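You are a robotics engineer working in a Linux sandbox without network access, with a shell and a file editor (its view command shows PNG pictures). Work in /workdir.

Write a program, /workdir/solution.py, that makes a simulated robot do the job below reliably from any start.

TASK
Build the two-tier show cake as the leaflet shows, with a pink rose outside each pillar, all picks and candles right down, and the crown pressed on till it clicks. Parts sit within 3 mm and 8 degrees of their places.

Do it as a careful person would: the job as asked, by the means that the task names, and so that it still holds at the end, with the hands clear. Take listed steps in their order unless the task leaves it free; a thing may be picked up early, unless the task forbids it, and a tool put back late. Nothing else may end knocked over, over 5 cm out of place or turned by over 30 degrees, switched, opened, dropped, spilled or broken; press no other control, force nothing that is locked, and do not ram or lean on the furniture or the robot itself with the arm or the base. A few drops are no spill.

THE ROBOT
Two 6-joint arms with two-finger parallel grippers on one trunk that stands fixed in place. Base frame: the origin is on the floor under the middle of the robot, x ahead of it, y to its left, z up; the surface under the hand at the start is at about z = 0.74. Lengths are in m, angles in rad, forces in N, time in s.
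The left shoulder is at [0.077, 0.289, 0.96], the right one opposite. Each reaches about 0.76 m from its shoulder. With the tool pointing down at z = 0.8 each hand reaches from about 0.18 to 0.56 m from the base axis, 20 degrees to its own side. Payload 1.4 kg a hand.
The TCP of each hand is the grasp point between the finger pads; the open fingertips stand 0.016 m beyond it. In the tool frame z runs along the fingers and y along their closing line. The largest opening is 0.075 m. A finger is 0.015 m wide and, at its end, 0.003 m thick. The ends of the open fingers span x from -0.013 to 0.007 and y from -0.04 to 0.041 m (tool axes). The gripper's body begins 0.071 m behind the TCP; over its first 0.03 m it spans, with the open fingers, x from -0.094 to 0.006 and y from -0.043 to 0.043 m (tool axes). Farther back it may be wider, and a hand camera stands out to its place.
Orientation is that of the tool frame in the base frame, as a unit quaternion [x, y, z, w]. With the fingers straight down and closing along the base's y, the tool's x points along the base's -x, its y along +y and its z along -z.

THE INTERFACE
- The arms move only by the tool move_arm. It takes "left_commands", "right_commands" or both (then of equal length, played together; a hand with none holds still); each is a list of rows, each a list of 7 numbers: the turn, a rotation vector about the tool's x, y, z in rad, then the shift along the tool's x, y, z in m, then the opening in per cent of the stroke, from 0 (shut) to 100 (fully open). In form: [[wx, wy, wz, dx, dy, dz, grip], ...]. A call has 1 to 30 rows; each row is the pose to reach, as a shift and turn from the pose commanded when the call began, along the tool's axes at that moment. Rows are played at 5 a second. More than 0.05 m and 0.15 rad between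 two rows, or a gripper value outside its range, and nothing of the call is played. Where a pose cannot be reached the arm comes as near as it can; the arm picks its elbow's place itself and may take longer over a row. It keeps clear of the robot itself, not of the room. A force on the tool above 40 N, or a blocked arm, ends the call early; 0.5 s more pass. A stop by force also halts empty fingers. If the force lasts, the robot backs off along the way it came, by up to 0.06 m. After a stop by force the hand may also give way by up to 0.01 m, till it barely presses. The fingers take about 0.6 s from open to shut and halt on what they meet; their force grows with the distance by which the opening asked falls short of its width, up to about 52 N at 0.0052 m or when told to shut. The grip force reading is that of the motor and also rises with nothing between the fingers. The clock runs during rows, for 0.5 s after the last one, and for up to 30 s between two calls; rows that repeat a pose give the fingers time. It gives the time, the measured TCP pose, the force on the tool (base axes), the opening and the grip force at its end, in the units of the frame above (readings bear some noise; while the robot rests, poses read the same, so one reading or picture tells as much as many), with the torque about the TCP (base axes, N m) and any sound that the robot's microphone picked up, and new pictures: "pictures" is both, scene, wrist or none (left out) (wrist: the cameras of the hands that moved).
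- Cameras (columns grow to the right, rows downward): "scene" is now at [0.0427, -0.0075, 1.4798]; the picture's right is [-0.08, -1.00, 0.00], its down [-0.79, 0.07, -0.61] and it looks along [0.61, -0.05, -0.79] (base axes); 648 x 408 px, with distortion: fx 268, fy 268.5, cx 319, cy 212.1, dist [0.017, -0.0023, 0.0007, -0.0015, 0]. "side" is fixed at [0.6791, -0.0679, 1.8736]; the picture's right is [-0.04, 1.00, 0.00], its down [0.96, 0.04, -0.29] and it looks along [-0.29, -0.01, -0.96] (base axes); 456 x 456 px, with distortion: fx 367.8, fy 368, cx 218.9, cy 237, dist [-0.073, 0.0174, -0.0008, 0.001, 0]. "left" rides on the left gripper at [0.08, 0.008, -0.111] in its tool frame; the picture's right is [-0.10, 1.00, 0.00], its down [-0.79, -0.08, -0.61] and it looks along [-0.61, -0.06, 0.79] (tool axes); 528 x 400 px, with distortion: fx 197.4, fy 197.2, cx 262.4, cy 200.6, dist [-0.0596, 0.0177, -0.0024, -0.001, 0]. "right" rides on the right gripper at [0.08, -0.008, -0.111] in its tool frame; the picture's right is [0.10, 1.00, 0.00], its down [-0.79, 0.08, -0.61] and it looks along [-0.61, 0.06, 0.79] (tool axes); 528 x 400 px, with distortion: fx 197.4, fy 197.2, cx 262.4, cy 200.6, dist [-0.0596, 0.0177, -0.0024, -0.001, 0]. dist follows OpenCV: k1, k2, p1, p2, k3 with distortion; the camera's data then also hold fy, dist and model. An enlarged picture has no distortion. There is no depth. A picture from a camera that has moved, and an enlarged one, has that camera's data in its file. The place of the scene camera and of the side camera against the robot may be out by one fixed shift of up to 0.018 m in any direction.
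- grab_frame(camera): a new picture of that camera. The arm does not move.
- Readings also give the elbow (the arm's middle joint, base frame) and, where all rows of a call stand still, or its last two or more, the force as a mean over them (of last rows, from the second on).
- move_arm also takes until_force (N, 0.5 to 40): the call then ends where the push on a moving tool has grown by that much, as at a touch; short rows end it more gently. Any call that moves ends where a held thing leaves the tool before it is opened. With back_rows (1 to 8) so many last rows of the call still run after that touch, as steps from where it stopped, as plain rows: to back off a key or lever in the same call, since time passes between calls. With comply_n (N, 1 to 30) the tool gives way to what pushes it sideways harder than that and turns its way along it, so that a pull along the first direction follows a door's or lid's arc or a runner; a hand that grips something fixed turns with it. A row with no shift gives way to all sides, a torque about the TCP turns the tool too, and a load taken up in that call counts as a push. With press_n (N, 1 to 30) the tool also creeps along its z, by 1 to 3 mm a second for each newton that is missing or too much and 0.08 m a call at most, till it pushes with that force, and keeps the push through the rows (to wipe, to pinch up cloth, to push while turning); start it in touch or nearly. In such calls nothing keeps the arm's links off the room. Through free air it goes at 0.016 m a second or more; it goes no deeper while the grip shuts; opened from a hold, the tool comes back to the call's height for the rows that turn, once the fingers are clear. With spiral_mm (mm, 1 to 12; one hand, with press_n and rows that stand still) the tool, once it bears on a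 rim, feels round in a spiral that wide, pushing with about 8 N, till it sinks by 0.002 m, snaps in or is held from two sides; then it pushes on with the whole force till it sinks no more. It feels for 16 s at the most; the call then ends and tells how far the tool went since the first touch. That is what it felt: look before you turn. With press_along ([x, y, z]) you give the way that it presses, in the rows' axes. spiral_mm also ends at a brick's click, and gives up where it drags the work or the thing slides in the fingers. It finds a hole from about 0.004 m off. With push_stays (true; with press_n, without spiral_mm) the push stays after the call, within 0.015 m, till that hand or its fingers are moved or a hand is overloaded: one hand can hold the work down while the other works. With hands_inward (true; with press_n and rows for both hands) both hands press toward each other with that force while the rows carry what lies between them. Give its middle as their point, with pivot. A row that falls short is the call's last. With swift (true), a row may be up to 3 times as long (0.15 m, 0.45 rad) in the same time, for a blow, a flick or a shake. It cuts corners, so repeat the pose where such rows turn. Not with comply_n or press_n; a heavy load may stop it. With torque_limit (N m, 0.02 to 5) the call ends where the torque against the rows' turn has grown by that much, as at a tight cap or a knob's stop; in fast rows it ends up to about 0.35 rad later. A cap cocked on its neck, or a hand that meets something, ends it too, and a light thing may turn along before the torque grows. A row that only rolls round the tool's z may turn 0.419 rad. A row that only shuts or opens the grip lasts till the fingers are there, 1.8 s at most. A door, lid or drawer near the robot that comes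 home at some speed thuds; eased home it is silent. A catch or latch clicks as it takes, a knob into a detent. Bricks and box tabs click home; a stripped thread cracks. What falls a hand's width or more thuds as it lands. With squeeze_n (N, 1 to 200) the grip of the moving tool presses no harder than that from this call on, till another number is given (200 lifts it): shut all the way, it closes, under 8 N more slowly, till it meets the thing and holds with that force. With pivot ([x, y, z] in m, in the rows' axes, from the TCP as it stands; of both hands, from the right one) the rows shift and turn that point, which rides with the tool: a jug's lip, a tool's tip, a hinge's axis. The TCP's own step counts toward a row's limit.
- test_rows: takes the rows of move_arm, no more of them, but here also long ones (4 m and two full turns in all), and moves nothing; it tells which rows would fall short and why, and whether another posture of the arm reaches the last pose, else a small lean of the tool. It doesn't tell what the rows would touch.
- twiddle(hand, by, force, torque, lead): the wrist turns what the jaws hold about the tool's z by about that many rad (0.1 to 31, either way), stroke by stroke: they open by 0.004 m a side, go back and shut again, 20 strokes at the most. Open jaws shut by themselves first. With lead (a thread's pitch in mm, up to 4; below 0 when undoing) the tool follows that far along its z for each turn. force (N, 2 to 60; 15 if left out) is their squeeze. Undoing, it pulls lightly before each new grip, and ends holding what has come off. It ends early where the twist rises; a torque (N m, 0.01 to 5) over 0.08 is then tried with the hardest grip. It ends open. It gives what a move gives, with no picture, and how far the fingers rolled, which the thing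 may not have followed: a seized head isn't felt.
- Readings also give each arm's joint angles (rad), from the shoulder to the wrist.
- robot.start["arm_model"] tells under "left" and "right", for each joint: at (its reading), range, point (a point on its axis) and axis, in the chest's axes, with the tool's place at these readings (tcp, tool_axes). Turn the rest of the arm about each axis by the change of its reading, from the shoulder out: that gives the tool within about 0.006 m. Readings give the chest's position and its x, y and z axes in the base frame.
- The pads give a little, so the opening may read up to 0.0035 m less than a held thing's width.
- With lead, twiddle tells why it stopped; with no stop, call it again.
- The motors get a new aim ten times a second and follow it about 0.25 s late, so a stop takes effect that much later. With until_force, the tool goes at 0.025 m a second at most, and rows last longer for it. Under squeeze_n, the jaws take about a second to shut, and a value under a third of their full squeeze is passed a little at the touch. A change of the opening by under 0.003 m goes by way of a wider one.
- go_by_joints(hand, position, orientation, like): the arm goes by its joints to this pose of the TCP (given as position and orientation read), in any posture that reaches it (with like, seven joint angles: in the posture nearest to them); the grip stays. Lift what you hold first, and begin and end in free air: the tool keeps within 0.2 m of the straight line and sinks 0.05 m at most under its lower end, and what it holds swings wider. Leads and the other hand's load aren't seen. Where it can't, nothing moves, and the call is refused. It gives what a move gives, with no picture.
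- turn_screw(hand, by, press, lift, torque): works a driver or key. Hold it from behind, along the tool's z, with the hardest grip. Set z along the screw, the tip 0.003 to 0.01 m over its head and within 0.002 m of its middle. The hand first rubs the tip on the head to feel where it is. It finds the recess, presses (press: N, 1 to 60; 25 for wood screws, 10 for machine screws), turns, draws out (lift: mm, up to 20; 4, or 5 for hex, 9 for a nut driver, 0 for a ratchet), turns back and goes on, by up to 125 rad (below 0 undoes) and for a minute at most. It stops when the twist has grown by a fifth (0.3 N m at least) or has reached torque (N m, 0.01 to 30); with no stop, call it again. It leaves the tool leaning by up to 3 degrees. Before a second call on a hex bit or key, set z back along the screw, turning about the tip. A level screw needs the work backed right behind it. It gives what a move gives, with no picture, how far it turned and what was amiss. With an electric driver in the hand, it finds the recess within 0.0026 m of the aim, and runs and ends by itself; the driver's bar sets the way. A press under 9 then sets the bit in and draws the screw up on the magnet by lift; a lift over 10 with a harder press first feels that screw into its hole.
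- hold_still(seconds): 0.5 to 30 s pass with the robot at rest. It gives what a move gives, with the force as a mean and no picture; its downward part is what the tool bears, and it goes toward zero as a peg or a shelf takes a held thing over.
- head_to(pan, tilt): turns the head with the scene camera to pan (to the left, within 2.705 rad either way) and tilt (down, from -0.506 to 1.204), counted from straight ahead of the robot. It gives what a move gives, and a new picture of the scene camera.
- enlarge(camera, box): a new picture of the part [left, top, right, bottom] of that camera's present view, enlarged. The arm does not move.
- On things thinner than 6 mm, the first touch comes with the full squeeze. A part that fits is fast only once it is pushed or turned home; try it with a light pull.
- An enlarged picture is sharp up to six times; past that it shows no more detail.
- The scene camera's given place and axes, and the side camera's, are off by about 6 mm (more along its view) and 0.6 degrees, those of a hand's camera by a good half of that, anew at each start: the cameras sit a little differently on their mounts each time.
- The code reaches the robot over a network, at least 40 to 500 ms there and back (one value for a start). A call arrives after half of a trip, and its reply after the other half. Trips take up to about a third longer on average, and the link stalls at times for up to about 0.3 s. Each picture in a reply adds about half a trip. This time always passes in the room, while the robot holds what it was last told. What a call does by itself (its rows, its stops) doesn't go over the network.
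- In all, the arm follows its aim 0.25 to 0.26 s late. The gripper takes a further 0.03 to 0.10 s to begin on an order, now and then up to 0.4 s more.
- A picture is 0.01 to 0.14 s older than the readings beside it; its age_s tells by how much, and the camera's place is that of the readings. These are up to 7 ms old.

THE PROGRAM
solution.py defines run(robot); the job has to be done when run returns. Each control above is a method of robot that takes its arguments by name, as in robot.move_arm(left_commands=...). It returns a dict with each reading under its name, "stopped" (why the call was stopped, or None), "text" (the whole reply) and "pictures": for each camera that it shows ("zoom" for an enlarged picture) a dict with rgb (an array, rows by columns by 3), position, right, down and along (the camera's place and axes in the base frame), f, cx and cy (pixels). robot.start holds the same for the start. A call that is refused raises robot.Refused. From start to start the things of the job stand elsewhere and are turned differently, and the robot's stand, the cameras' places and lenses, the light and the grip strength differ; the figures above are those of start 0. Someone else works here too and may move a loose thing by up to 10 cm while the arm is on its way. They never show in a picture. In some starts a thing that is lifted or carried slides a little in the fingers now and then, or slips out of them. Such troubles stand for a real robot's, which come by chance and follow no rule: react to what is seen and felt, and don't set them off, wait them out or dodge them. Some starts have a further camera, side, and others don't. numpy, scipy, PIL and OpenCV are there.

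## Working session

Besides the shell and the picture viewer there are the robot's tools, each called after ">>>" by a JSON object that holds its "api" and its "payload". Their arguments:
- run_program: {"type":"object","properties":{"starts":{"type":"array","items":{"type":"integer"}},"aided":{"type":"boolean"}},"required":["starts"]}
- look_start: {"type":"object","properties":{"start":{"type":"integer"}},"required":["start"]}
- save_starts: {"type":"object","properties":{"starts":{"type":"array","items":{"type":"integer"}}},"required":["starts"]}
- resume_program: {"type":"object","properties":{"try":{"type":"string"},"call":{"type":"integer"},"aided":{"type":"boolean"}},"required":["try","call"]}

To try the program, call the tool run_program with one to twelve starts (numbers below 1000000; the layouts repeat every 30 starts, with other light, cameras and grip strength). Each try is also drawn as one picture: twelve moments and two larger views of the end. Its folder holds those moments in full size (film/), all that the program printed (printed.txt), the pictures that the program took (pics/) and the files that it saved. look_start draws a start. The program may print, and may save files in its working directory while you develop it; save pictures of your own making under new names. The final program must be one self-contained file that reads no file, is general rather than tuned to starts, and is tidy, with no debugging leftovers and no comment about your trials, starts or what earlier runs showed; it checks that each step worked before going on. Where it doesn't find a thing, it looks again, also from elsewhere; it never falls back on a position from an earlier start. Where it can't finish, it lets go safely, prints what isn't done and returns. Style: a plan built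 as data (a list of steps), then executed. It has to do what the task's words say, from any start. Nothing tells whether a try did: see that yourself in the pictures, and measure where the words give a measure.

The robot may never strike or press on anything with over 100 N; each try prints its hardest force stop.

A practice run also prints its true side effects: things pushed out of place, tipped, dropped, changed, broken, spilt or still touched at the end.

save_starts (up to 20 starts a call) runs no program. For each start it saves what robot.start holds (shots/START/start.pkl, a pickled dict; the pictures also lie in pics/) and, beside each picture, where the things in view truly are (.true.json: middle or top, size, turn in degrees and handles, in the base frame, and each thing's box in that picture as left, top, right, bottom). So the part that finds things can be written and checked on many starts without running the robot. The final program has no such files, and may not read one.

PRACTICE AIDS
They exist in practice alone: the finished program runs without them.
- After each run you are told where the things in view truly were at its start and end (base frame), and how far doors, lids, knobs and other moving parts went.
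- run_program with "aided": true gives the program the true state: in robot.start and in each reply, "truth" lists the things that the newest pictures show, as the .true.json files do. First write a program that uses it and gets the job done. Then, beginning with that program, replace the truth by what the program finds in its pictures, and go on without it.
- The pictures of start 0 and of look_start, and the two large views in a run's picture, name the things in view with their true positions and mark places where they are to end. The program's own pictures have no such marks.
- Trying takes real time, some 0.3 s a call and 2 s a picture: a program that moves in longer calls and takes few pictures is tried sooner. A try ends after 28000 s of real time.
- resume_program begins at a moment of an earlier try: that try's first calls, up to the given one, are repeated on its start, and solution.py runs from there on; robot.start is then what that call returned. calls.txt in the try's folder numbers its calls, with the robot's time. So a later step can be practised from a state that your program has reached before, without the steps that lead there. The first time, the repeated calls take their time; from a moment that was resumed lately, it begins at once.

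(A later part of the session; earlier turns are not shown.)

```bash
cd /workdir; cat src/a_base.py; cat src/b_parts.py
```

```text
"""Builds the two-tier show cake: pillars, roses, upper tier, candles and crown.

Each arm is first calibrated on the holes of the lower tier. Every part is then
found with the hand's camera, measured again in the fingers over its place,
lowered and checked where it sits. Lengths are in metres, profiles in millimetres.
"""
from dataclasses import dataclass, field, replace

import cv2
import numpy as np
from scipy.optimize import least_squares
from scipy.spatial.transform import Rotation

UP = np.array([0.0, 0.0, 1.0])
TABLE = 0.74
RACK_FLOOR = TABLE + 0.008
FLOORS = (TABLE, RACK_FLOOR, RACK_FLOOR + 0.018)    # the table, a rack's board and the block on it


class Trouble(Exception):
    """A step did not work."""


# ---------------------------------------------------------------- geometry

def spin(vector):
    return cv2.Rodrigues(np.asarray(vector, float).reshape(3, 1))[0]


def unspin(matrix):
    return Rotation.from_matrix(matrix).as_rotvec()


def unit(vector):
    return np.asarray(vector, float) / np.linalg.norm(vector)


def flat(vector):
    return np.asarray(vector) * [1, 1, 0]


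def apart(a, b):
    """Distance as seen from above."""
    return np.linalg.norm(flat(np.asarray(a) - b), axis=-1)


def heading(vector):
    return np.arctan2(vector[1], vector[0])


def wrap(angle, period=2 * np.pi):
    return (angle + period / 2) % period - period / 2


def ring(radius, count):
    angles = np.arange(count) * 2 * np.pi / count
    return radius * np.c_[np.cos(angles), np.sin(angles), 0 * angles]


def facing(yaw, lean):
    """Tool axes with the fingers down, then leaning by lean toward yaw."""
    return spin(UP * yaw) @ spin([0, np.pi - lean, 0])


def swing(start, end):
    """The shortest turn from one direction to another."""
    axis = np.cross(start, end)
    return spin(axis / (np.linalg.norm(axis) + 1e-12) * np.arctan2(np.linalg.norm(axis), start @ end))


@dataclass(frozen=True)
class Pose:
    p: np.ndarray
    R: np.ndarray = field(default_factory=lambda: np.eye(3))

    def __matmul__(self, other):
        if isinstance(other, Pose):
            return Pose(self.p + self.R @ other.p, self.R @ other.R)
        return self.p + np.asarray(other) @ self.R.T

    def __add__(self, shift):
        return Pose(self.p + shift, self.R)

    def inverse(self):
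        return Pose(-self.p @ self.R, self.R.T)

    def turned(self, turn, about):
        return Pose(about + turn @ (self.p - about), turn @ self.R)

    @property
    def axis(self):
        return self.R[:, 2]

    @property
    def tilt(self):
        return np.arccos(np.clip(self.R[2, 2], -1, 1))

    @property
    def yaw(self):
        return heading(self.R[:, 0])


def level(place, z, yaw):
    return Pose(flat(place) + UP * z, spin(UP * yaw))


class Chain:
    """An arm's six joints as the motors read them."""

    JOINTS = [0, 1, 3, 4, 5, 6]

    def __init__(self, start, hand):
        model, chest = start["arm_model"][hand], np.array(start["chest position"])
        self.rest, self.limits, points, axes = (
            np.array(model[key], float)[self.JOINTS] for key in ("at", "range", "point", "axis"))
        self.points = points + chest
        self.axes = axes / np.linalg.norm(axes, axis=1)[:, None]
        self.tool = Pose(model["tcp"] + chest, Rotation.from_matrix(np.array(model["tool_axes"]).T).as_matrix())
        upper, fore = np.cross(self.axes[2], np.diff(self.points[1:4], axis=0))
        self.straight = self.limits[2, 0] = self.rest[2] - np.arccos(unit(upper) @ unit(fore))      # of the elbow

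    def walk(self, q):
        turn, shift, axes, points = np.eye(3), np.zeros(3), [], []
        for axis, point, angle in zip(self.axes, self.points, q - self.rest):
            axes.append(turn @ axis)
            points.append(turn @ point + shift)
            step = spin(axis * angle)
            shift, turn = shift + turn @ (point - step @ point), turn @ step
        return Pose(shift, turn) @ self.tool, np.array(axes), np.array(points)

    def pose(self, q):
        return self.walk(q)[0]

    def solve(self, goal, q, margin=0.02):
        """Joint angles near q that reach the goal, or None."""
        scale = np.array([1, 1, 1, 0.2, 0.2, 0.2])
        for _ in range(40):
            here, axes, points = self.walk(q)
            error = scale * np.r_[goal.p - here.p, unspin(goal.R @ here.R.T)]
            if np.linalg.norm(error) < 1e-5:
                return q
            J = scale[:, None] * np.vstack([np.cross(axes, here.p - points).T, axes.T])
            step = np.linalg.solve(J.T @ J + 1e-5 * np.eye(6), J.T @ error)
            step *= min(1, 0.4 / np.abs(step).max())
            q = np.clip(q + step, self.limits[:, 0] + margin, self.limits[:, 1] - margin)
        return None

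    def sway(self, q):
        """How far the true angles lie from those read, for one unit of each of the arm's flaws.

        These are six offsets, the give of four joints under the arm's weight and a shift of the tool.
        """
        tool, axes, at = self.walk(q)
        mass = np.array([0, 1.0, 0.9, 0.4, 0.4, 0.8])
        middle = np.array([at[0], (at[1] + at[2]) / 2, (at[2] + at[3]) / 2, at[4], at[5], tool @ [-0.044, 0, -0.09]])
        load = [axes[j] @ np.cross(mass[j:] @ (middle[j:] - at[j]), -9.81 * UP) for j in range(6)]
        J = np.vstack([np.cross(axes, tool.p - at).T, 0.2 * axes.T])
        return np.hstack([np.eye(6), np.diag(load)[:, 1:5], np.linalg.solve(J.T @ J + 1e-6 * np.eye(6), J[:3].T)])


# ---------------------------------------------------------------- pictures

HUES = {"pink": (318, 358, 0.3), "red": (335, 365, 0.6), "yellow": (41, 64, 0.5), "gold": (25, 60, 0.5),
        "blue": (182, 215, 0.35), "wood": (12, 38, 0.25)}


@dataclass(frozen=True)
class View:
    """A picture free of distortion, the camera's pose and the colour that white has in it."""
    rgb: np.ndarray
    f: float
    centre: np.ndarray
    camera: Pose
    white: np.ndarray

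    @staticmethod
    def of(picture, white=np.ones(3)):
        axes = Rotation.from_matrix(np.array([picture[key] for key in ("right", "down", "along")]).T).as_matrix()
        return View(picture["rgb"], picture["f"], np.array([picture["cx"], picture["cy"]]),
                    Pose(np.array(picture["position"], float), axes), white)

    def project(self, points):
        local = (np.asarray(points) - self.camera.p) @ self.camera.R
        return local[..., :2] / np.maximum(local[..., 2:], 1e-3) * self.f + self.centre

    def on_level(self, pixels, z):
        plane = (np.asarray(pixels, float) - self.centre) / self.f
        rays = np.concatenate([plane, np.ones(plane.shape[:-1] + (1,))], -1) @ self.camera.R.T
        return self.camera.p + rays * (z - self.camera.p[2]) / np.minimum(rays[..., 2:], -1e-3)

    def scale(self, point):
        """Pixels to the metre at a point."""
        return self.f / max((point - self.camera.p) @ self.camera.axis, 0.02)

    def shows(self, points, border=0):
        pixels = self.project(points)
        return ((pixels >= border) & (pixels < np.array(self.rgb.shape[1::-1]) - border)).all(-1)

    def sample(self, image, points):
        pixels = self.project(points).reshape(1, -1, 2).astype(np.float32)
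        return cv2.remap(image, pixels, None, cv2.INTER_LINEAR)[0]

    def box(self, points, pad):
        pixels, size = self.project(points).reshape(-1, 2), np.array(self.rgb.shape[1::-1])
        low = np.clip(pixels.min(0) - pad, 0, size - 40)
        return [int(edge) for edge in (*low, *np.clip(pixels.max(0) + pad, low + 40, size))]

    def discs(self, pose, centres, radii):
        """Middles and areas, in the picture, of discs in the xy plane of a pose."""
        corners = self.project(pose @ (centres[:, None] + radii[:, None, None] * ring(1, 12)))
        after = np.roll(corners, -1, 1)
        cross = corners[..., 0] * after[..., 1] - corners[..., 1] * after[..., 0]
        area = cross.sum(1) + 1e-9
        return ((corners + after) * cross[..., None]).sum(1) / (3 * area[:, None]), np.abs(area) / 1.91

    def colour(self, name):
        """Mask of the pixels of a colour."""
        balanced = cv2.GaussianBlur(self.rgb.astype(np.float32), (0, 0), 1.0) / self.white.astype(np.float32)
        hue, saturation, value = cv2.split(cv2.cvtColor(balanced + 2, cv2.COLOR_RGB2HSV))
        if name == "white":
            return ((saturation < 0.25) & (value > 55)).astype(np.uint8)
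        low, high, least = HUES[name]
        return (((hue - low) % 360 < high - low) & (saturation > least) & (value > 14)).astype(np.uint8)

    def dark_spots(self):
        """Column, row and area of each dark ellipse on a light ground."""
        grey = cv2.GaussianBlur(self.rgb.astype(np.float32).mean(2), (0, 0), 0.6)
        ground = cv2.morphologyEx(cv2.GaussianBlur(grey, (0, 0), 1), cv2.MORPH_CLOSE, np.ones((61, 61), np.uint8))
        spots = []
        for pixels in blobs((grey < 0.68 * ground) & (ground > 50), least=8):
            ellipse = 4 * np.pi * np.sqrt(np.linalg.det(np.cov(pixels.T) + np.eye(2) / 12))
            if abs(len(pixels) / ellipse - 1) < 0.03 + 1 / len(pixels):
                spots.append([*pixels.mean(0), len(pixels)])
        return np.array(spots).reshape(-1, 3)


def blobs(mask, least):
    """The pixels of each patch of a mask that has at least so many."""
    count, labels, stats, _ = cv2.connectedComponentsWithStats(mask.astype(np.uint8))
    for label in range(1, count):
        x, y, width, height, area = stats[label]
        if area >= least:
            yield np.argwhere(labels[y:y + height, x:x + width] == label)[:, ::-1] + [x, y]


# ---------------------------------------------------------------- the parts

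@dataclass(frozen=True)
class Part:
    """A turned part. Its origin is its foot; heights count from there."""
    name: str
    profile: tuple          # (height, radius) in mm
    head: tuple = ()        # the rough profile of a top that is told by its colour alone
    colour: str = "white"
    pick: float = 0.0       # length that goes into a hole
    hold: float = 0.0       # height at which the fingers take it
    width: float = 0.0      # its width there
    smooth: float = 1.0     # height up to which the profile is exact
    squeeze: float = 20.0
    floors: tuple = (RACK_FLOOR,)       # heights at which its foot may be found
    jags: tuple = ()        # (height, radius) of the valleys and the tips of a ring of six points

    @property
    def length(self):
        return max(height for height, _ in self.profile + self.head + self.jags) / 1000

    @property
    def radius(self):
        return max(radius for _, radius in self.profile + self.head + self.jags) / 1000

    def hull(self, low=0.0):
        """Points round what there is of it above a height."""
        return np.vstack([ring(radius / 1000, 12) + UP * max(height / 1000, low)
                          for height, radius in self.profile + self.head + self.jags])


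PILLAR = Part("pillar", ((0, 0), (0, 0.8), (10, 5.3), (28, 5.3), (28, 11), (32, 11), (34, 8.5), (60, 8), (63, 11),
                         (74, 11), (74, 0)), pick=0.028, hold=0.066, width=0.022)
PINK = Part("pink rose", ((0, 0), (0, 0.8), (9, 4), (28, 4), (28, 10), (30, 14), (31, 14), (31, 0)),
            ((31, 0), (31, 10.5), (36, 13.5), (42, 16.5), (44, 16), (48, 12), (51, 5), (51, 0)),
            "pink", pick=0.028, hold=0.044, width=0.03, smooth=0.0275)
YELLOW = replace(PINK, name="yellow rose", colour="yellow")
CANDLE = Part("candle", ((0, 0), (0, 0.9), (6.6, 3), (17.6, 3), (17.6, 5), (20.5, 5.2), (20.5, 8), (24.3, 8), (24.3, 5.6),
                         (58, 5.6), (61, 1.7), (61, 0)), colour="blue", pick=0.018, hold=0.048, width=0.011)
CROWN = Part("crown", ((0.7, 0), (0.7, 13.9), (1.2, 14.8), (2.2, 15.1), (3.1, 14.7), (3.5, 13.5), (8.3, 13.5), (12.4, 14.1),
                       (16.6, 14.8), (21.6, 11.8), (23.4, 10), (23.8, 0)), colour="red", hold=0.017, width=0.028,
             squeeze=200, floors=FLOORS, jags=((16.6, 15.5), (29, 17.6)))
POST = Part("post", ((0, 0), (0, 7.7), (49.7, 7.85), (50, 7.5), (50, 4.3), (56.6, 4.3), (58, 3.3), (58, 0)),
            colour="gold", hold=0.03, width=0.016, squeeze=200, floors=tuple(floor + 0.054 for floor in FLOORS))
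PLATE = Part("plate", ((0, 0), (0, 66), (3, 66), (3, 57), (40, 57), (46, 54), (46, 0)))
STUD = 0.008                                        # length of the post's top that goes into the crown
PEGS = ring(0.042, 6) @ spin(UP * np.pi / 6).T      # between the candle holes; every second one is there
PEG = 0.008                                         # length of a peg under the plate


class Tier:
    """A tier's pose (the middle of its top), its holes and the parts that stand in them."""

    def __init__(self, name, holes, radii, period, radius, level):
        self.name, self.holes, self.radii, self.period = name, holes, np.array(radii), period
        self.radius, self.level = radius, level
        self.pose = None
        self.parts = {}

    @property
    def empty(self):
        return [hole for hole in range(len(self.holes)) if hole not in self.parts]

    def seat(self, hole, part):
        """Where the foot of a part is when it is right down in a hole."""
        return self.pose @ (self.holes[hole] - UP * part.pick)

    def around(self):
        return np.vstack([self.pose @ ring(self.radius, 12), self.pose.p + UP * 0.05])


# ---------------------------------------------------------------- finding things

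def outline(profile, eye, jags=()):
    """Points and steps along the outline of a turned shape, in its own frame, as seen from eye."""
    height, radius = np.array(profile, float).T / 1000
    run = np.r_[0, np.cumsum(np.hypot(np.diff(height), np.diff(radius)))]
    at = np.unique(np.r_[run, np.arange(0, run[-1], 0.001)].round(5))
    mesh = np.interp(at, run, radius)[:, None, None] * ring(1, 48) + np.interp(at, run, height)[:, None, None] * UP
    beside = np.roll(mesh, -1, 1)
    front = (np.cross(beside[1:] - mesh[:-1], mesh[1:] - beside[:-1]) * (eye - mesh[:-1])).sum(2) > 0
    level, upright = front[1:] != front[:-1], front != np.roll(front, 1, 1)
    start = np.vstack([mesh[1:-1][level], mesh[:-1][upright]])
    end = np.vstack([beside[1:-1][level], mesh[1:][upright]])
    if jags:
        corners = np.array([(place * jag[1] + UP * jag[0]) / 1000 for place, jag in zip(ring(1, 12), jags * 6)])
        zigzag = np.linspace(corners, np.roll(corners, -1, 0), 13)
        start, end = np.vstack([start, *zigzag[:-1]]), np.vstack([end, *zigzag[1:]])
    middle = (start + end) / 2
    sight = middle + np.linspace(0.002, 0.03, 15)[:, None, None] * unit(eye)
    seen = (apart(sight, 0) > np.interp(sight[..., 2], height, radius, left=0, right=0) - 0.0003).all(0)
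    return middle[seen], (end - start)[seen]


def edge_field(image, blur):
    """Direction and clearness of the edges in an image, with faint ones raised to the level of strong ones."""
    image = cv2.GaussianBlur(image, (0, 0), blur)
    gx, gy = (np.atleast_3d(cv2.Sobel(image, -1, *way, scale=0.31 * np.hypot(blur, 1))) for way in ((1, 0), (0, 1)))
    xx, yy, xy = (gx * gx).mean(2), (gy * gy).mean(2), (gx * gy).mean(2)
    peak = cv2.dilate(xx + yy, np.ones((2 * int(2 * blur) + 3,) * 2, np.uint8))
    return np.dstack([xx - yy, 2 * xy, xx + yy]) / (peak + 0.04 ** 2)[..., None]


class Outline:
    """The outline that a part at a pose has in a view, and how well edges of the picture bear it out."""

    def __init__(self, view, part, pose, low):
        eye = pose.inverse() @ view.camera.p
        points, steps = outline(part.profile, eye, part.jags)
        keep = (points[:, 2] > low) & (points[:, 2] < part.smooth)
        points, steps = points[keep], steps[keep]
        if part.head:
            points, steps = map(np.vstack, zip((points, steps), outline(part.head, eye)))
        self.points, self.ragged = points, np.arange(len(points)) >= keep.sum()
        along = view.project(pose @ (points + steps)) - view.project(pose @ points)
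        length = np.linalg.norm(along, axis=1) + 1e-9
        self.across = along[:, ::-1] * [1, -1] / length[:, None]
        self.share = length * np.where(self.ragged, 0.3, 1)
        self.share /= self.share.sum()

    def match(self, fields, pixels):
        """For each row of pixels, one for each point: from 0 (no edge along the outline) to 1."""
        edges = np.zeros(pixels.shape[:2] + (3,), np.float32)
        for image, chosen in zip(fields, (~self.ragged, self.ragged)):
            if chosen.any():
                edges[:, chosen] = cv2.remap(image, pixels[:, chosen].astype(np.float32), None, cv2.INTER_LINEAR)
        angle = 2 * np.arctan2(self.across[:, 1], self.across[:, 0])
        return np.maximum(2 * (edges[..., 0] * np.cos(angle) + edges[..., 1] * np.sin(angle)) - edges[..., 2], 0)


class Fit:
    """Finds the pose near a guess at which a part's outline lies on edges, and the share of it that does.

    spread is how far the guess may be out: shifts along its three axes, then tilts about
    the first two through the place where the part is held. The part is hidden below low.
    """

    PRIOR = np.array([1, 1, 1, 1, 1, 0.1])

    def __init__(self, view, part, guess, spread, low=-1.0):
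        self.view, self.part, self.guess, self.low = view, part, guess, low
        self.spread = np.r_[spread, np.radians(5 if part.jags else 0)]
        self.pivot, self.scale = UP * part.hold, view.scale(guess.p)
        coarse, fine = self.fields(max(0.0006, self.spread[:3].max() / 7)), self.fields(0.00012)
        starts = [x for yaw in (range(-5, 6, 2) if part.jags else [0]) for x in self.search(coarse, yaw)]
        results = [self.snap(fine, self.snap(fine, x, 0.0012)[0], 0.0006) for x in starts]
        x, _ = max(results, key=lambda result: result[1] - 0.004 * result[0][:5] @ result[0][:5])
        x, self.share = self.snap(fine, x, 0.0005)
        self.pose = self.placed(np.r_[x[:5], 0])

    def fields(self, blur):
        light = np.log(self.view.rgb.astype(np.float32) + 12)
        paint = cv2.morphologyEx(self.view.colour(self.part.colour), cv2.MORPH_CLOSE, np.ones((5, 5), np.uint8))
        return (edge_field(light, max(1.0, blur * self.scale)),
                edge_field(paint.astype(np.float32), max(1.0, max(blur, 0.0008) * self.scale)))

    def placed(self, x):
        turn = Rotation.from_euler("XYZ", x[3:] * self.spread[3:]).as_matrix()
        return self.guess @ Pose(x[:3] * self.spread[:3] + self.pivot - turn @ self.pivot, turn)

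    def pixels(self, xs, points):
        turns = Rotation.from_euler("XYZ", xs[:, 3:] * self.spread[3:]).as_matrix()
        moved = (points - self.pivot) @ turns.transpose(0, 2, 1) + self.pivot + xs[:, None, :3] * self.spread[:3]
        return self.view.project(self.guess @ moved)

    def search(self, fields, yaw):
        """A few distinct starting points, by trying many at random."""
        random, middle = np.random.default_rng(0), np.r_[np.zeros(5), yaw]
        line = Outline(self.view, self.part, self.placed(middle), self.low)
        xs = middle + random.normal(0, [1.3] * 5 + [0.6], (4000, 6))
        for step in (0.3, 0.15, 0.08, 0.04):
            score = line.match(fields, self.pixels(xs, line.points)) @ line.share - 0.003 * (xs[:, :5] ** 2).sum(1)
            order = np.argsort(-score)[:400]
            marks, starts = self.pixels(xs[order], line.points[::10]) / self.scale, [0]
            for k in range(1, len(order)):
                if len(starts) < 4 and np.abs(marks[starts] - marks[k]).max((1, 2)).min() > 0.0015:
                    starts.append(k)
            best = xs[order[starts]]
            xs = np.vstack([best, np.repeat(best, 150, 0) + random.normal(0, step, (150 * len(best), 6))])
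        return best

    def snap(self, fields, x, reach):
        """Draws the outline to the nearest edges within reach."""
        line = Outline(self.view, self.part, self.placed(x), self.low)
        start, way = self.pixels(x[None], line.points)[0], np.linspace(-1, 1, 31)[:, None]
        steps = way * np.where(line.ragged, 0.0025, reach) * self.scale
        match = line.match(fields, start + steps[..., None] * line.across)
        peak = (match * (1 - 0.3 * way ** 2)).argmax(0).clip(1, 29)
        before, top, after = (match[peak + k, np.arange(len(peak))] for k in (-1, 0, 1))
        found = (peak - 15 + np.clip((after - before) / (4 * top - 2 * before - 2 * after + 1e-6), -1, 1)) * steps[16]
        noise = np.where(line.ragged, 0.0006 * self.scale, max(0.00013 * self.scale, 0.5))

        def misses(y):
            return (((self.pixels(y[None], line.points)[0] - start) * line.across).sum(1) - found) / noise

        def cost(y):
            return np.r_[np.sqrt(20 * line.share * top) * np.arctan(misses(y) / 2) * 2, y * self.PRIOR]

        x = least_squares(cost, x, method="lm", ftol=1e-4).x
        return x, line.share @ (np.minimum(top * 2, 1) * np.exp(-(misses(x) / 2.5) ** 2))


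def fit_holes(view, tier, guess, spread):
    """The pose near guess that puts a tier's empty holes on dark spots, and the holes that it does.

    spread is how far the guess may be out: three shifts, then three turns about its middle.
    """
    spots, holes, spread = view.dark_spots(), np.array(tier.empty), np.array(spread, float)
    x, seen = np.zeros(6), []

    def placed(y):
        return Pose(guess.p + y[:3] * spread[:3], spin(y[3:] * spread[3:]) @ guess.R)

    for reach in (0.012, 0.007, 0.004, 0.002) if len(spots) and len(holes) else ():
        middles, areas = view.discs(placed(x), tier.holes[holes], tier.radii[holes])
        gaps = np.linalg.norm(middles[:, None] - spots[:, :2], axis=2)
        gaps[np.abs(np.log(areas[:, None] / spots[:, 2])) > 0.7] = np.inf
        paired = gaps.min(1) < reach * view.scale(guess.p)
        seen, targets = holes[paired], spots[gaps.argmin(1)[paired], :2]
        if not len(seen):
            break
        x = least_squares(lambda y: np.r_[(view.discs(placed(y), tier.holes[seen], tier.radii[seen])[0]
                                           - targets).ravel() / 0.2, y], x, method="lm").x
    return placed(x), [int(hole) for hole in seen]


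def spot_parts(view, part, foot):
    """Rough places of all that looks like this part standing with its foot at a height."""
    mask, shape = view.colour(part.colour), part.hull(part.pick)
    if part.colour == "white":
        racks = np.zeros_like(mask)
        for pixels in blobs(view.colour("wood"), least=mask.size / 100):
            cv2.fillConvexPoly(racks, cv2.convexHull(pixels.astype(np.int32)), 1)
        mask &= cv2.erode(racks, np.ones((5, 5), np.uint8))
    mask = cv2.morphologyEx(cv2.morphologyEx(mask, cv2.MORPH_CLOSE, np.ones((3, 3), np.uint8)),
                            cv2.MORPH_OPEN, np.ones((3, 3), np.uint8))
    places = []
    for pixels in blobs(mask, least=25):
        place = view.on_level(pixels.mean(0), foot + part.hold) - UP * part.hold
        share = len(pixels) / cv2.contourArea(cv2.convexHull(view.project(place + shape).astype(np.float32)))
        if part.colour == "white":
            ground = view.on_level(pixels, foot + part.pick)
            nearest = ground[apart(ground, view.camera.p).argmin()]
            place = nearest + part.radius * unit(flat(nearest - view.camera.p)) - UP * part.pick
        if 0.25 < share < 1.3 and view.shows(place + shape).all():
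            places.append(place)
    return places


def match_pattern(view, tier):
    """Poses of a level tier that explain most dark spots and coloured parts, anywhere in the view."""
    spots = view.dark_spots()
    marks = view.on_level(spots[:, :2], tier.level)
    _, areas = view.discs(Pose(np.zeros(3)), marks, np.full(len(marks), tier.radii.mean()))
    found = [(mark, None) for mark in marks[np.abs(np.log(spots[:, 2] / areas)) < 0.9]]
    for part in set(tier.parts.values()) - {PILLAR}:
        found += [(place, part) for place in spot_parts(view, part, tier.level - part.pick)]
    if len(found) < 3:
        return []
    seen, model = np.array([place[:2] for place, _ in found]) @ [1, 1j], tier.holes[:, :2] @ [1, 1j]
    alike = np.array([[tier.parts.get(hole) == part for _, part in found] for hole in range(len(model))])
    hole, mark = np.nonzero(alike)
    one, other = np.triu_indices(len(hole), 1)
    span = model[hole[one]] - model[hole[other]]
    turn = (seen[mark[one]] - seen[mark[other]]) / (span + 1e-9)
    usable = (np.abs(span) > 0.035) & (np.abs(np.abs(turn) - 1) < 0.15)
    turn = turn[usable]
    centre = seen[mark[one[usable]]] - turn * model[hole[one[usable]]]
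    gaps = np.where(alike, np.abs((centre[:, None] + turn[:, None] * model)[..., None] - seen), 1).min(2)
    score = np.exp(-(gaps / 0.006) ** 2).sum(1)
    poses = []
    for k in np.argsort(-score):
        if score[k] < max(2.7, 0.4 * len(model), score.max() - 0.8):
            break
        yaw = np.angle(turn[k])
        if all(abs(wrap(yaw - pose.yaw)) > 0.2 for pose in poses):
            poses.append(Pose(np.array([centre[k].real, centre[k].imag, tier.level]), spin(UP * yaw)))
    return poses


def sight_tier(view, tier, guess):
    """A tier's pose in the frame of a camera whose own pose may be some degrees out, or None."""
    best, most = None, 5
    for pitch in (0, -0.06, 0.06, -0.12, 0.12):
        tilted = replace(view, camera=view.camera @ Pose(np.zeros(3), spin([pitch, 0, 0])))
        for pose in match_pattern(tilted, tier)[:1]:
            turn = wrap(pose.yaw - guess.yaw, tier.period)
            pose, seen = fit_holes(tilted, tier, Pose(pose.p, spin(UP * turn) @ guess.R), [0.02] * 3 + [0.1] * 3)
            if len(seen) > most:
                best, most = tilted.camera.inverse() @ pose, len(seen)
    return best


def evidence(view, tier, pose, seen):
    """The share of a tier's holes and coloured parts, of those in view, that show where a pose has them."""
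    masks = {part: view.colour(part.colour) for part in set(tier.parts.values()) - {PILLAR}}
    marks = [hole in seen for hole in tier.empty if view.shows(pose @ tier.holes[hole], 6)]
    for hole, part in tier.parts.items():
        head = pose @ (tier.holes[hole] + UP * (part.hold - part.pick))
        if part in masks and view.shows(head, 6):
            marks.append(view.sample(masks[part], head + ring(0.003, 8)).mean() > 0.5)
    return sum(marks) / max(len(marks), 4)


def locate_tier(view, tier):
    """The pose of a tier that stands anywhere in a view, or None."""
    best, most = None, 0.0
    for pose in match_pattern(view, tier):
        pose, seen = fit_holes(view, tier, pose, [0.01, 0.01, 0.001, 0.01, 0.01, 0.1])
        pose, score = level(pose.p, tier.level, pose.yaw), evidence(view, tier, pose, seen)
        if score < 0.65:
            continue
        for hole in (hole for hole, part in tier.parts.items() if part is PILLAR):
            guess = Pose(pose @ (tier.holes[hole] - UP * PILLAR.pick))
            score += Fit(view, PILLAR, guess, [0.002, 0.002, 0.001, 0.005, 0.005], PILLAR.pick).share
        score += 0.02 * (1 + np.cos(pose.yaw - tier.pose.yaw)) if tier.pose else 0
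        if score > most:
            best, most = pose, score
    return best


def whiteness(view, tier, pose=None):
    """The colour that a tier's white top has in a view."""
    colour = np.median(view.sample(view.rgb, (pose or tier.pose) @ ring(tier.radius * 0.55, 40)), 0) + 1.0
    return colour / colour.mean()
```

```bash
cd /workdir; cat src/c_arm.py
```

```text
# ---------------------------------------------------------------- the arms

STROKE = 0.075
GRIP = np.array([0.0, 0.0, 0.006])          # where a part's axis crosses the pads, in the tool's frame
FINGERTIP = np.array([0.005, 0.0012, 0.016])
STIFFNESS = np.array([80, 80, 80, 10, 10, 10])      # of the joints' motors, N m per rad
FINGER = ((0.016, -0.009, 0.002), (0.0, -0.012, 0.004), (-0.015, -0.022, 0.007), (-0.029, -0.036, 0.013),
          (-0.045, -0.055, 0.02), (-0.06, -0.075, 0.027))   # z, the back edge's x, thickness
BENT = 0.42                                 # the elbow stays this far from straight, where the arm is ill to steer
FLAWS = np.array([0, -0.017, 0, 0, 0, 0, 0.0012, 0.002, 0.0025, 0.0003, 0, 0, 0])       # see Chain.sway
FLAW_SPREAD = np.array([0.02, 0.012, 0.012, 0.05, 0.04, 0.05, 0.0006, 0.0006, 0.0006, 0.0003, 0.02, 0.02, 0.01])
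TRUEST = np.array([0.32, 0.11, 0.98])       # in front of the trunk the flaws shift the tool least


class Stopped(Trouble):
    """A move was cut short."""


class Arm:
    """One arm, moved and read in true poses: its joints' offsets and sag are found by calibration."""

    def __init__(self, robot, hand):
        self.robot, self.hand, self.side = robot, hand, 1 if hand == "left" else -1
        self.chain = Chain(robot.start, hand)
        self.base = self.chain.points[0]
        self.flaws, self.lens_turn, self.lens_shift = FLAWS, np.zeros(3), np.zeros(3)
        self.part = self.held = self.source = None      # what it holds, its pose in the tool's frame, and where it stood
        self.clicked = self.astray = False
        self.read(robot.start)
        self.aim, self.opening = self.q, self.width
        self.lens = View.of(robot.start["pictures"][hand])
        self.mount = self.chain.pose(self.q).inverse() @ self.lens.camera

    def read(self, reply):
        """The joint angles are refined by the tool's pose, which is read more finely."""
        angles, position, orientation, self.width = (
            reply[self.hand + key] for key in ("_joint angles", "_position", "_orientation", "_gripper_width"))
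        coarse = np.array(angles)[Chain.JOINTS]
        fine = self.chain.solve(Pose(np.array(position), Rotation.from_quat(orientation).as_matrix()), coarse, -0.05)
        self.q = coarse if fine is None else fine

    def angles(self, q):
        """The true joint angles for those read."""
        return q + self.chain.sway(q) @ self.flaws

    def true(self, q):
        return self.chain.pose(self.angles(q))

    @property
    def eye(self):
        """The camera's pose in the tool's frame."""
        return Pose(self.mount.p + self.lens_shift, spin(self.lens_turn) @ self.mount.R)

    @property
    def tool(self):
        return self.true(self.q)

    @property
    def goal(self):
        return self.true(self.aim)

    def azimuth(self, point):
        return heading(point - self.base)

    def outward(self, point):
        return unit(flat(point - self.base))

    def joints(self, pose, near=None):
        """The angles that are read when the tool is truly at a pose."""
        def solve(goal, start):
            q = self.chain.solve(goal, start)
            if q is None:
                raise Trouble("a place is out of reach")
            return q

        q = solve(pose, self.aim if near is None else near)
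        read = self.chain.pose(q - self.chain.sway(q)[:, :10] @ self.flaws[:10]) + -self.flaws[10:]
        for _ in range(6):
            q = solve(read, q)
            here = self.true(q)
            if np.linalg.norm(pose.p - here.p) < 5e-5:
                break
            read = Pose(read.p + pose.p - here.p, pose.R @ here.R.T @ read.R)
        return q

    def elbow(self, pose):
        """How far the elbow is from straight at a pose; zero if that is out of reach."""
        try:
            q = self.joints(pose)
        except Trouble:
            return 0.0
        both, (low, high) = np.array([q, self.angles(q)]), self.chain.limits.T
        return both[:, 2].min() - self.chain.straight if (np.minimum(both - low, high - both) > 0.06).all() else 0.0

    def reaches(self, pose):
        return self.elbow(pose) > BENT

    def allows(self, *poses):
        """Whether the robot itself finds these poses in reach and clear of its body."""
        text = self.robot.test_rows(**{self.hand + "_commands": self.rows([self.joints(pose) for pose in poses])})["text"]
        return "fall short" not in text

    def above(self, pose, height):
        """The pose raised to a height, and drawn in as far as that needs."""
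        raised = pose + UP * max(0, height - pose.p[2])
        for inward in np.arange(0, 0.15, 0.004):
            if self.reaches(raised + -inward * self.outward(pose.p)):
                return raised + -inward * self.outward(pose.p)
        raise Trouble("a place is out of reach")

    def shape(self, opening):
        """Points on the fingers and the camera, in the tool's frame."""
        fingers = [[x, side * (opening / 2 + out), z] for z, back, thick in FINGER for side in (-1, 1)
                   for x in np.linspace(back, 0.006, 4) for out in (0, thick)]
        cube = [[x, y, z] for x in (-0.014, 0, 0.014) for y in (-0.014, 0, 0.014) for z in (-0.026, -0.013, 0)]
        return np.vstack([fingers, self.eye @ cube])

    def rows(self, path):
        start, grip = self.chain.pose(self.aim).inverse(), float(np.clip(100 * self.opening / STROKE, 0, 100))
        poses = [start @ self.chain.pose(q) for q in path]
        return [[*map(float, unspin(pose.R)), *map(float, pose.p), grip] for pose in poses]

    def play(self, path, **options):
        for first in range(0, len(path), 30):
            part = path[first:first + 30]
            reply = self.robot.move_arm(**{self.hand + "_commands": self.rows(part)}, **options)
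            self.read(reply)
            self.aim, self.clicked = part[-1], self.clicked or any(sound in reply["text"] for sound in ("snap", "click"))
            if reply["stopped"] or "out of reach" in reply["text"]:
                self.aim, self.astray = self.q, True
                raise Stopped(reply["stopped"] or "a place is out of reach")

    def reset(self):
        """After a move that fell short, gives the arm its aim anew, as rows only tell it changes."""
        if self.astray or np.linalg.norm(self.tool.p - self.goal.p) > 0.02:
            pose = self.chain.pose(self.aim)
            note("RESET before", ((self.chain.pose(self.q).p - pose.p) * 1e3).round(1), np.degrees(self.q - self.aim).round(1))
            self.read(self.robot.go_by_joints(hand=self.hand, position=pose.p.tolist(), like=np.insert(self.aim, 2, 0).tolist(),
                                              orientation=Rotation.from_matrix(pose.R).as_quat().tolist()))
            note("RESET after", ((self.chain.pose(self.q).p - pose.p) * 1e3).round(1), np.degrees(self.q - self.aim).round(1))
            self.astray = False

    def line(self, start, pose, step):
        """Joint angles along the straight way from start to a true pose."""
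        end = self.joints(pose, start)
        first, last, path = self.chain.pose(start), self.chain.pose(end), [start]
        turn = unspin(last.R @ first.R.T)
        count = int(max(np.linalg.norm(last.p - first.p) / step, np.linalg.norm(turn) / 0.1)) + 1
        for share in np.arange(1, count) / count:
            q = self.chain.solve(Pose(first.p + share * (last.p - first.p), spin(share * turn) @ first.R), path[-1])
            path.append(start + share * (end - start) if q is None else q)
        return path[1:] + [end]

    def sweep(self, start, pose):
        """Joint angles along the way on which all joints turn evenly."""
        end = self.joints(pose, start)
        first, last = self.chain.pose(start), self.chain.pose(end)
        count = int(max(np.linalg.norm(last.p - first.p) / 0.028, np.abs(end - start).max() / 0.09,
                        np.linalg.norm(unspin(last.R @ first.R.T)) / 0.09)) + 1
        return [start + (end - start) * share for share in np.arange(1, count + 1) / count]

    def go(self, *poses, step=0.02, **options):
        """Goes straight through the poses and comes to rest."""
        path = [self.aim]
        for pose in poses:
            path += self.line(path[-1], pose, step)
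        self.play(path[1:] + path[-1:], **options)

    def travel(self, pose, height):
        """Goes to a pose by way of a height."""
        path = self.line(self.aim, self.above(self.goal, height), 0.025) if self.goal.p[2] < height - 0.005 else [self.aim]
        path += self.sweep(path[-1], self.above(pose, height))
        path += self.line(path[-1], pose, 0.012)
        self.play(path + path[-1:] * 2)

    def steer(self, pose, hop=False, step=0.008):
        """Brings the tool to a pose nearby, allowing for how far it trails its command.

        The hop makes it arrive from above, so that the joints' friction is as it was.
        """
        tool, goal = self.tool, self.goal
        target = Pose(goal.p + pose.p - tool.p, pose.R @ tool.R.T @ goal.R)
        self.go(*[self.above(target, target.p[2] + 0.018)] * (2 if hop else 0), target, step=step)

    def levers(self, point):
        """How a point of the tool moves with each joint."""
        tool, axes, at = self.chain.walk(self.angles(self.q))
        return np.cross(axes, tool @ point - at)

    def ease(self, end, step):
        """Turns the joints evenly to nearby angles."""
        count = int(np.linalg.norm(self.chain.pose(end).p - self.chain.pose(self.aim).p) / step) + 1
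        self.play([self.aim + (end - self.aim) * share for share in np.arange(1, count + 1) / count] + [end])

    def nudge(self, point, shift):
        """Shifts a point of the tool by a few millimetres with shoulder and wrist alone, which do that most finely."""
        end = self.aim.copy()
        end[[1, 3, 4]] += np.linalg.solve(self.levers(point)[[1, 3, 4]].T, shift)
        self.ease(end, 0.003)

    def press(self, point, force):
        """Pushes straight down with a point of the tool, by commanding each joint as far ahead as that takes."""
        self.ease(self.q + self.levers(point) @ (-force * UP) / STIFFNESS, 0.012)

    def set_fingers(self, opening, **options):
        self.opening = opening
        self.play([self.aim] * 4, **options)

    def look(self, points=None, pad=8, box=None):
        """An enlarged picture of these points."""
        box = box or replace(self.lens, camera=self.tool @ self.eye).box(points, pad)
        view = View.of(self.robot.enlarge(camera=self.hand, box=box)["pictures"]["zoom"], self.lens.white)
        return replace(view, camera=self.tool @ self.eye)

    def find_fingertips(self):
        """Finds where the camera sits against the open fingers, seen over something white."""
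        tips = np.array([FINGERTIP * [1, side, 1] + [0, side * self.width / 2, 0] for side in (-1, 1)])
        view = self.look(self.tool @ tips, pad=22)
        grey = cv2.GaussianBlur(view.rgb.astype(np.float32).mean(2), (0, 0), 0.7)
        scale, found = view.scale(self.tool @ tips[0]), []
        for pixels in blobs(grey < np.percentile(grey, [2, 60]).mean(), least=1000):
            top = pixels[:, 1].min()
            if top > 0 and pixels[:, 1].max() == len(grey) - 1:
                found.append([pixels[pixels[:, 1] < top + 0.0012 * scale, 0].mean(), top - 0.5])
        if len(found) != 2:
            return False
        fit = least_squares(lambda shift: (replace(view, camera=self.eye + shift).project(tips) - sorted(found)).ravel(),
                            np.zeros(3))
        if np.linalg.norm(fit.x) > 0.015 or np.abs(fit.fun).max() > 0.001 * scale:
            return False
        self.lens_shift = self.lens_shift + fit.x
        return True

    def calibrate(self, sightings, guess, leeway):
        """Fits the flaws to sightings (joint angles, a level tier's pose in the camera's frame) of one tier.

        Returns the tier's pose, near guess by about leeway, and each sighting's misfit in units of what is usual.
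        """
        spread = np.r_[FLAW_SPREAD, [0.005] * 3, leeway, leeway, 8 * leeway, [0.002] * len(sightings)]
        usual = np.r_[FLAWS, np.zeros(len(spread) - len(FLAWS))]
        sways = [self.chain.sway(q) for q, _ in sightings]
        front = Pose(TRUEST * [1, self.side, 1], facing(0, 0))
        home = self.chain.solve(front, self.chain.rest)
        home_sway = self.chain.sway(home)

        def apply(y):
            x = usual + y * spread
            self.flaws, self.lens_turn = x[:13], x[13:16]
            return Pose(guess.p + [x[16], x[17], 0], spin(UP * x[18]) @ guess.R), x[19:]

        def misfit(y):
            (tier, plays), eye, errors = apply(y), self.eye, []
            for (q, seen), sway, play in zip(sightings, sways, plays):
                pose = self.chain.pose(q + sway @ self.flaws + np.eye(6)[0] * play) @ eye @ seen
                errors += [(pose.p - tier.p) / 0.0004, unspin(pose.R @ tier.R.T) / 0.0015]
            return np.r_[np.ravel(errors), (self.chain.pose(home + home_sway @ self.flaws).p - front.p) / 0.004, y]

        fit = least_squares(misfit, np.zeros(len(spread)), method="lm", ftol=1e-4)
        return apply(fit.x)[0], np.sqrt((fit.fun[:6 * len(sightings)].reshape(-1, 6) ** 2).mean(1))
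```

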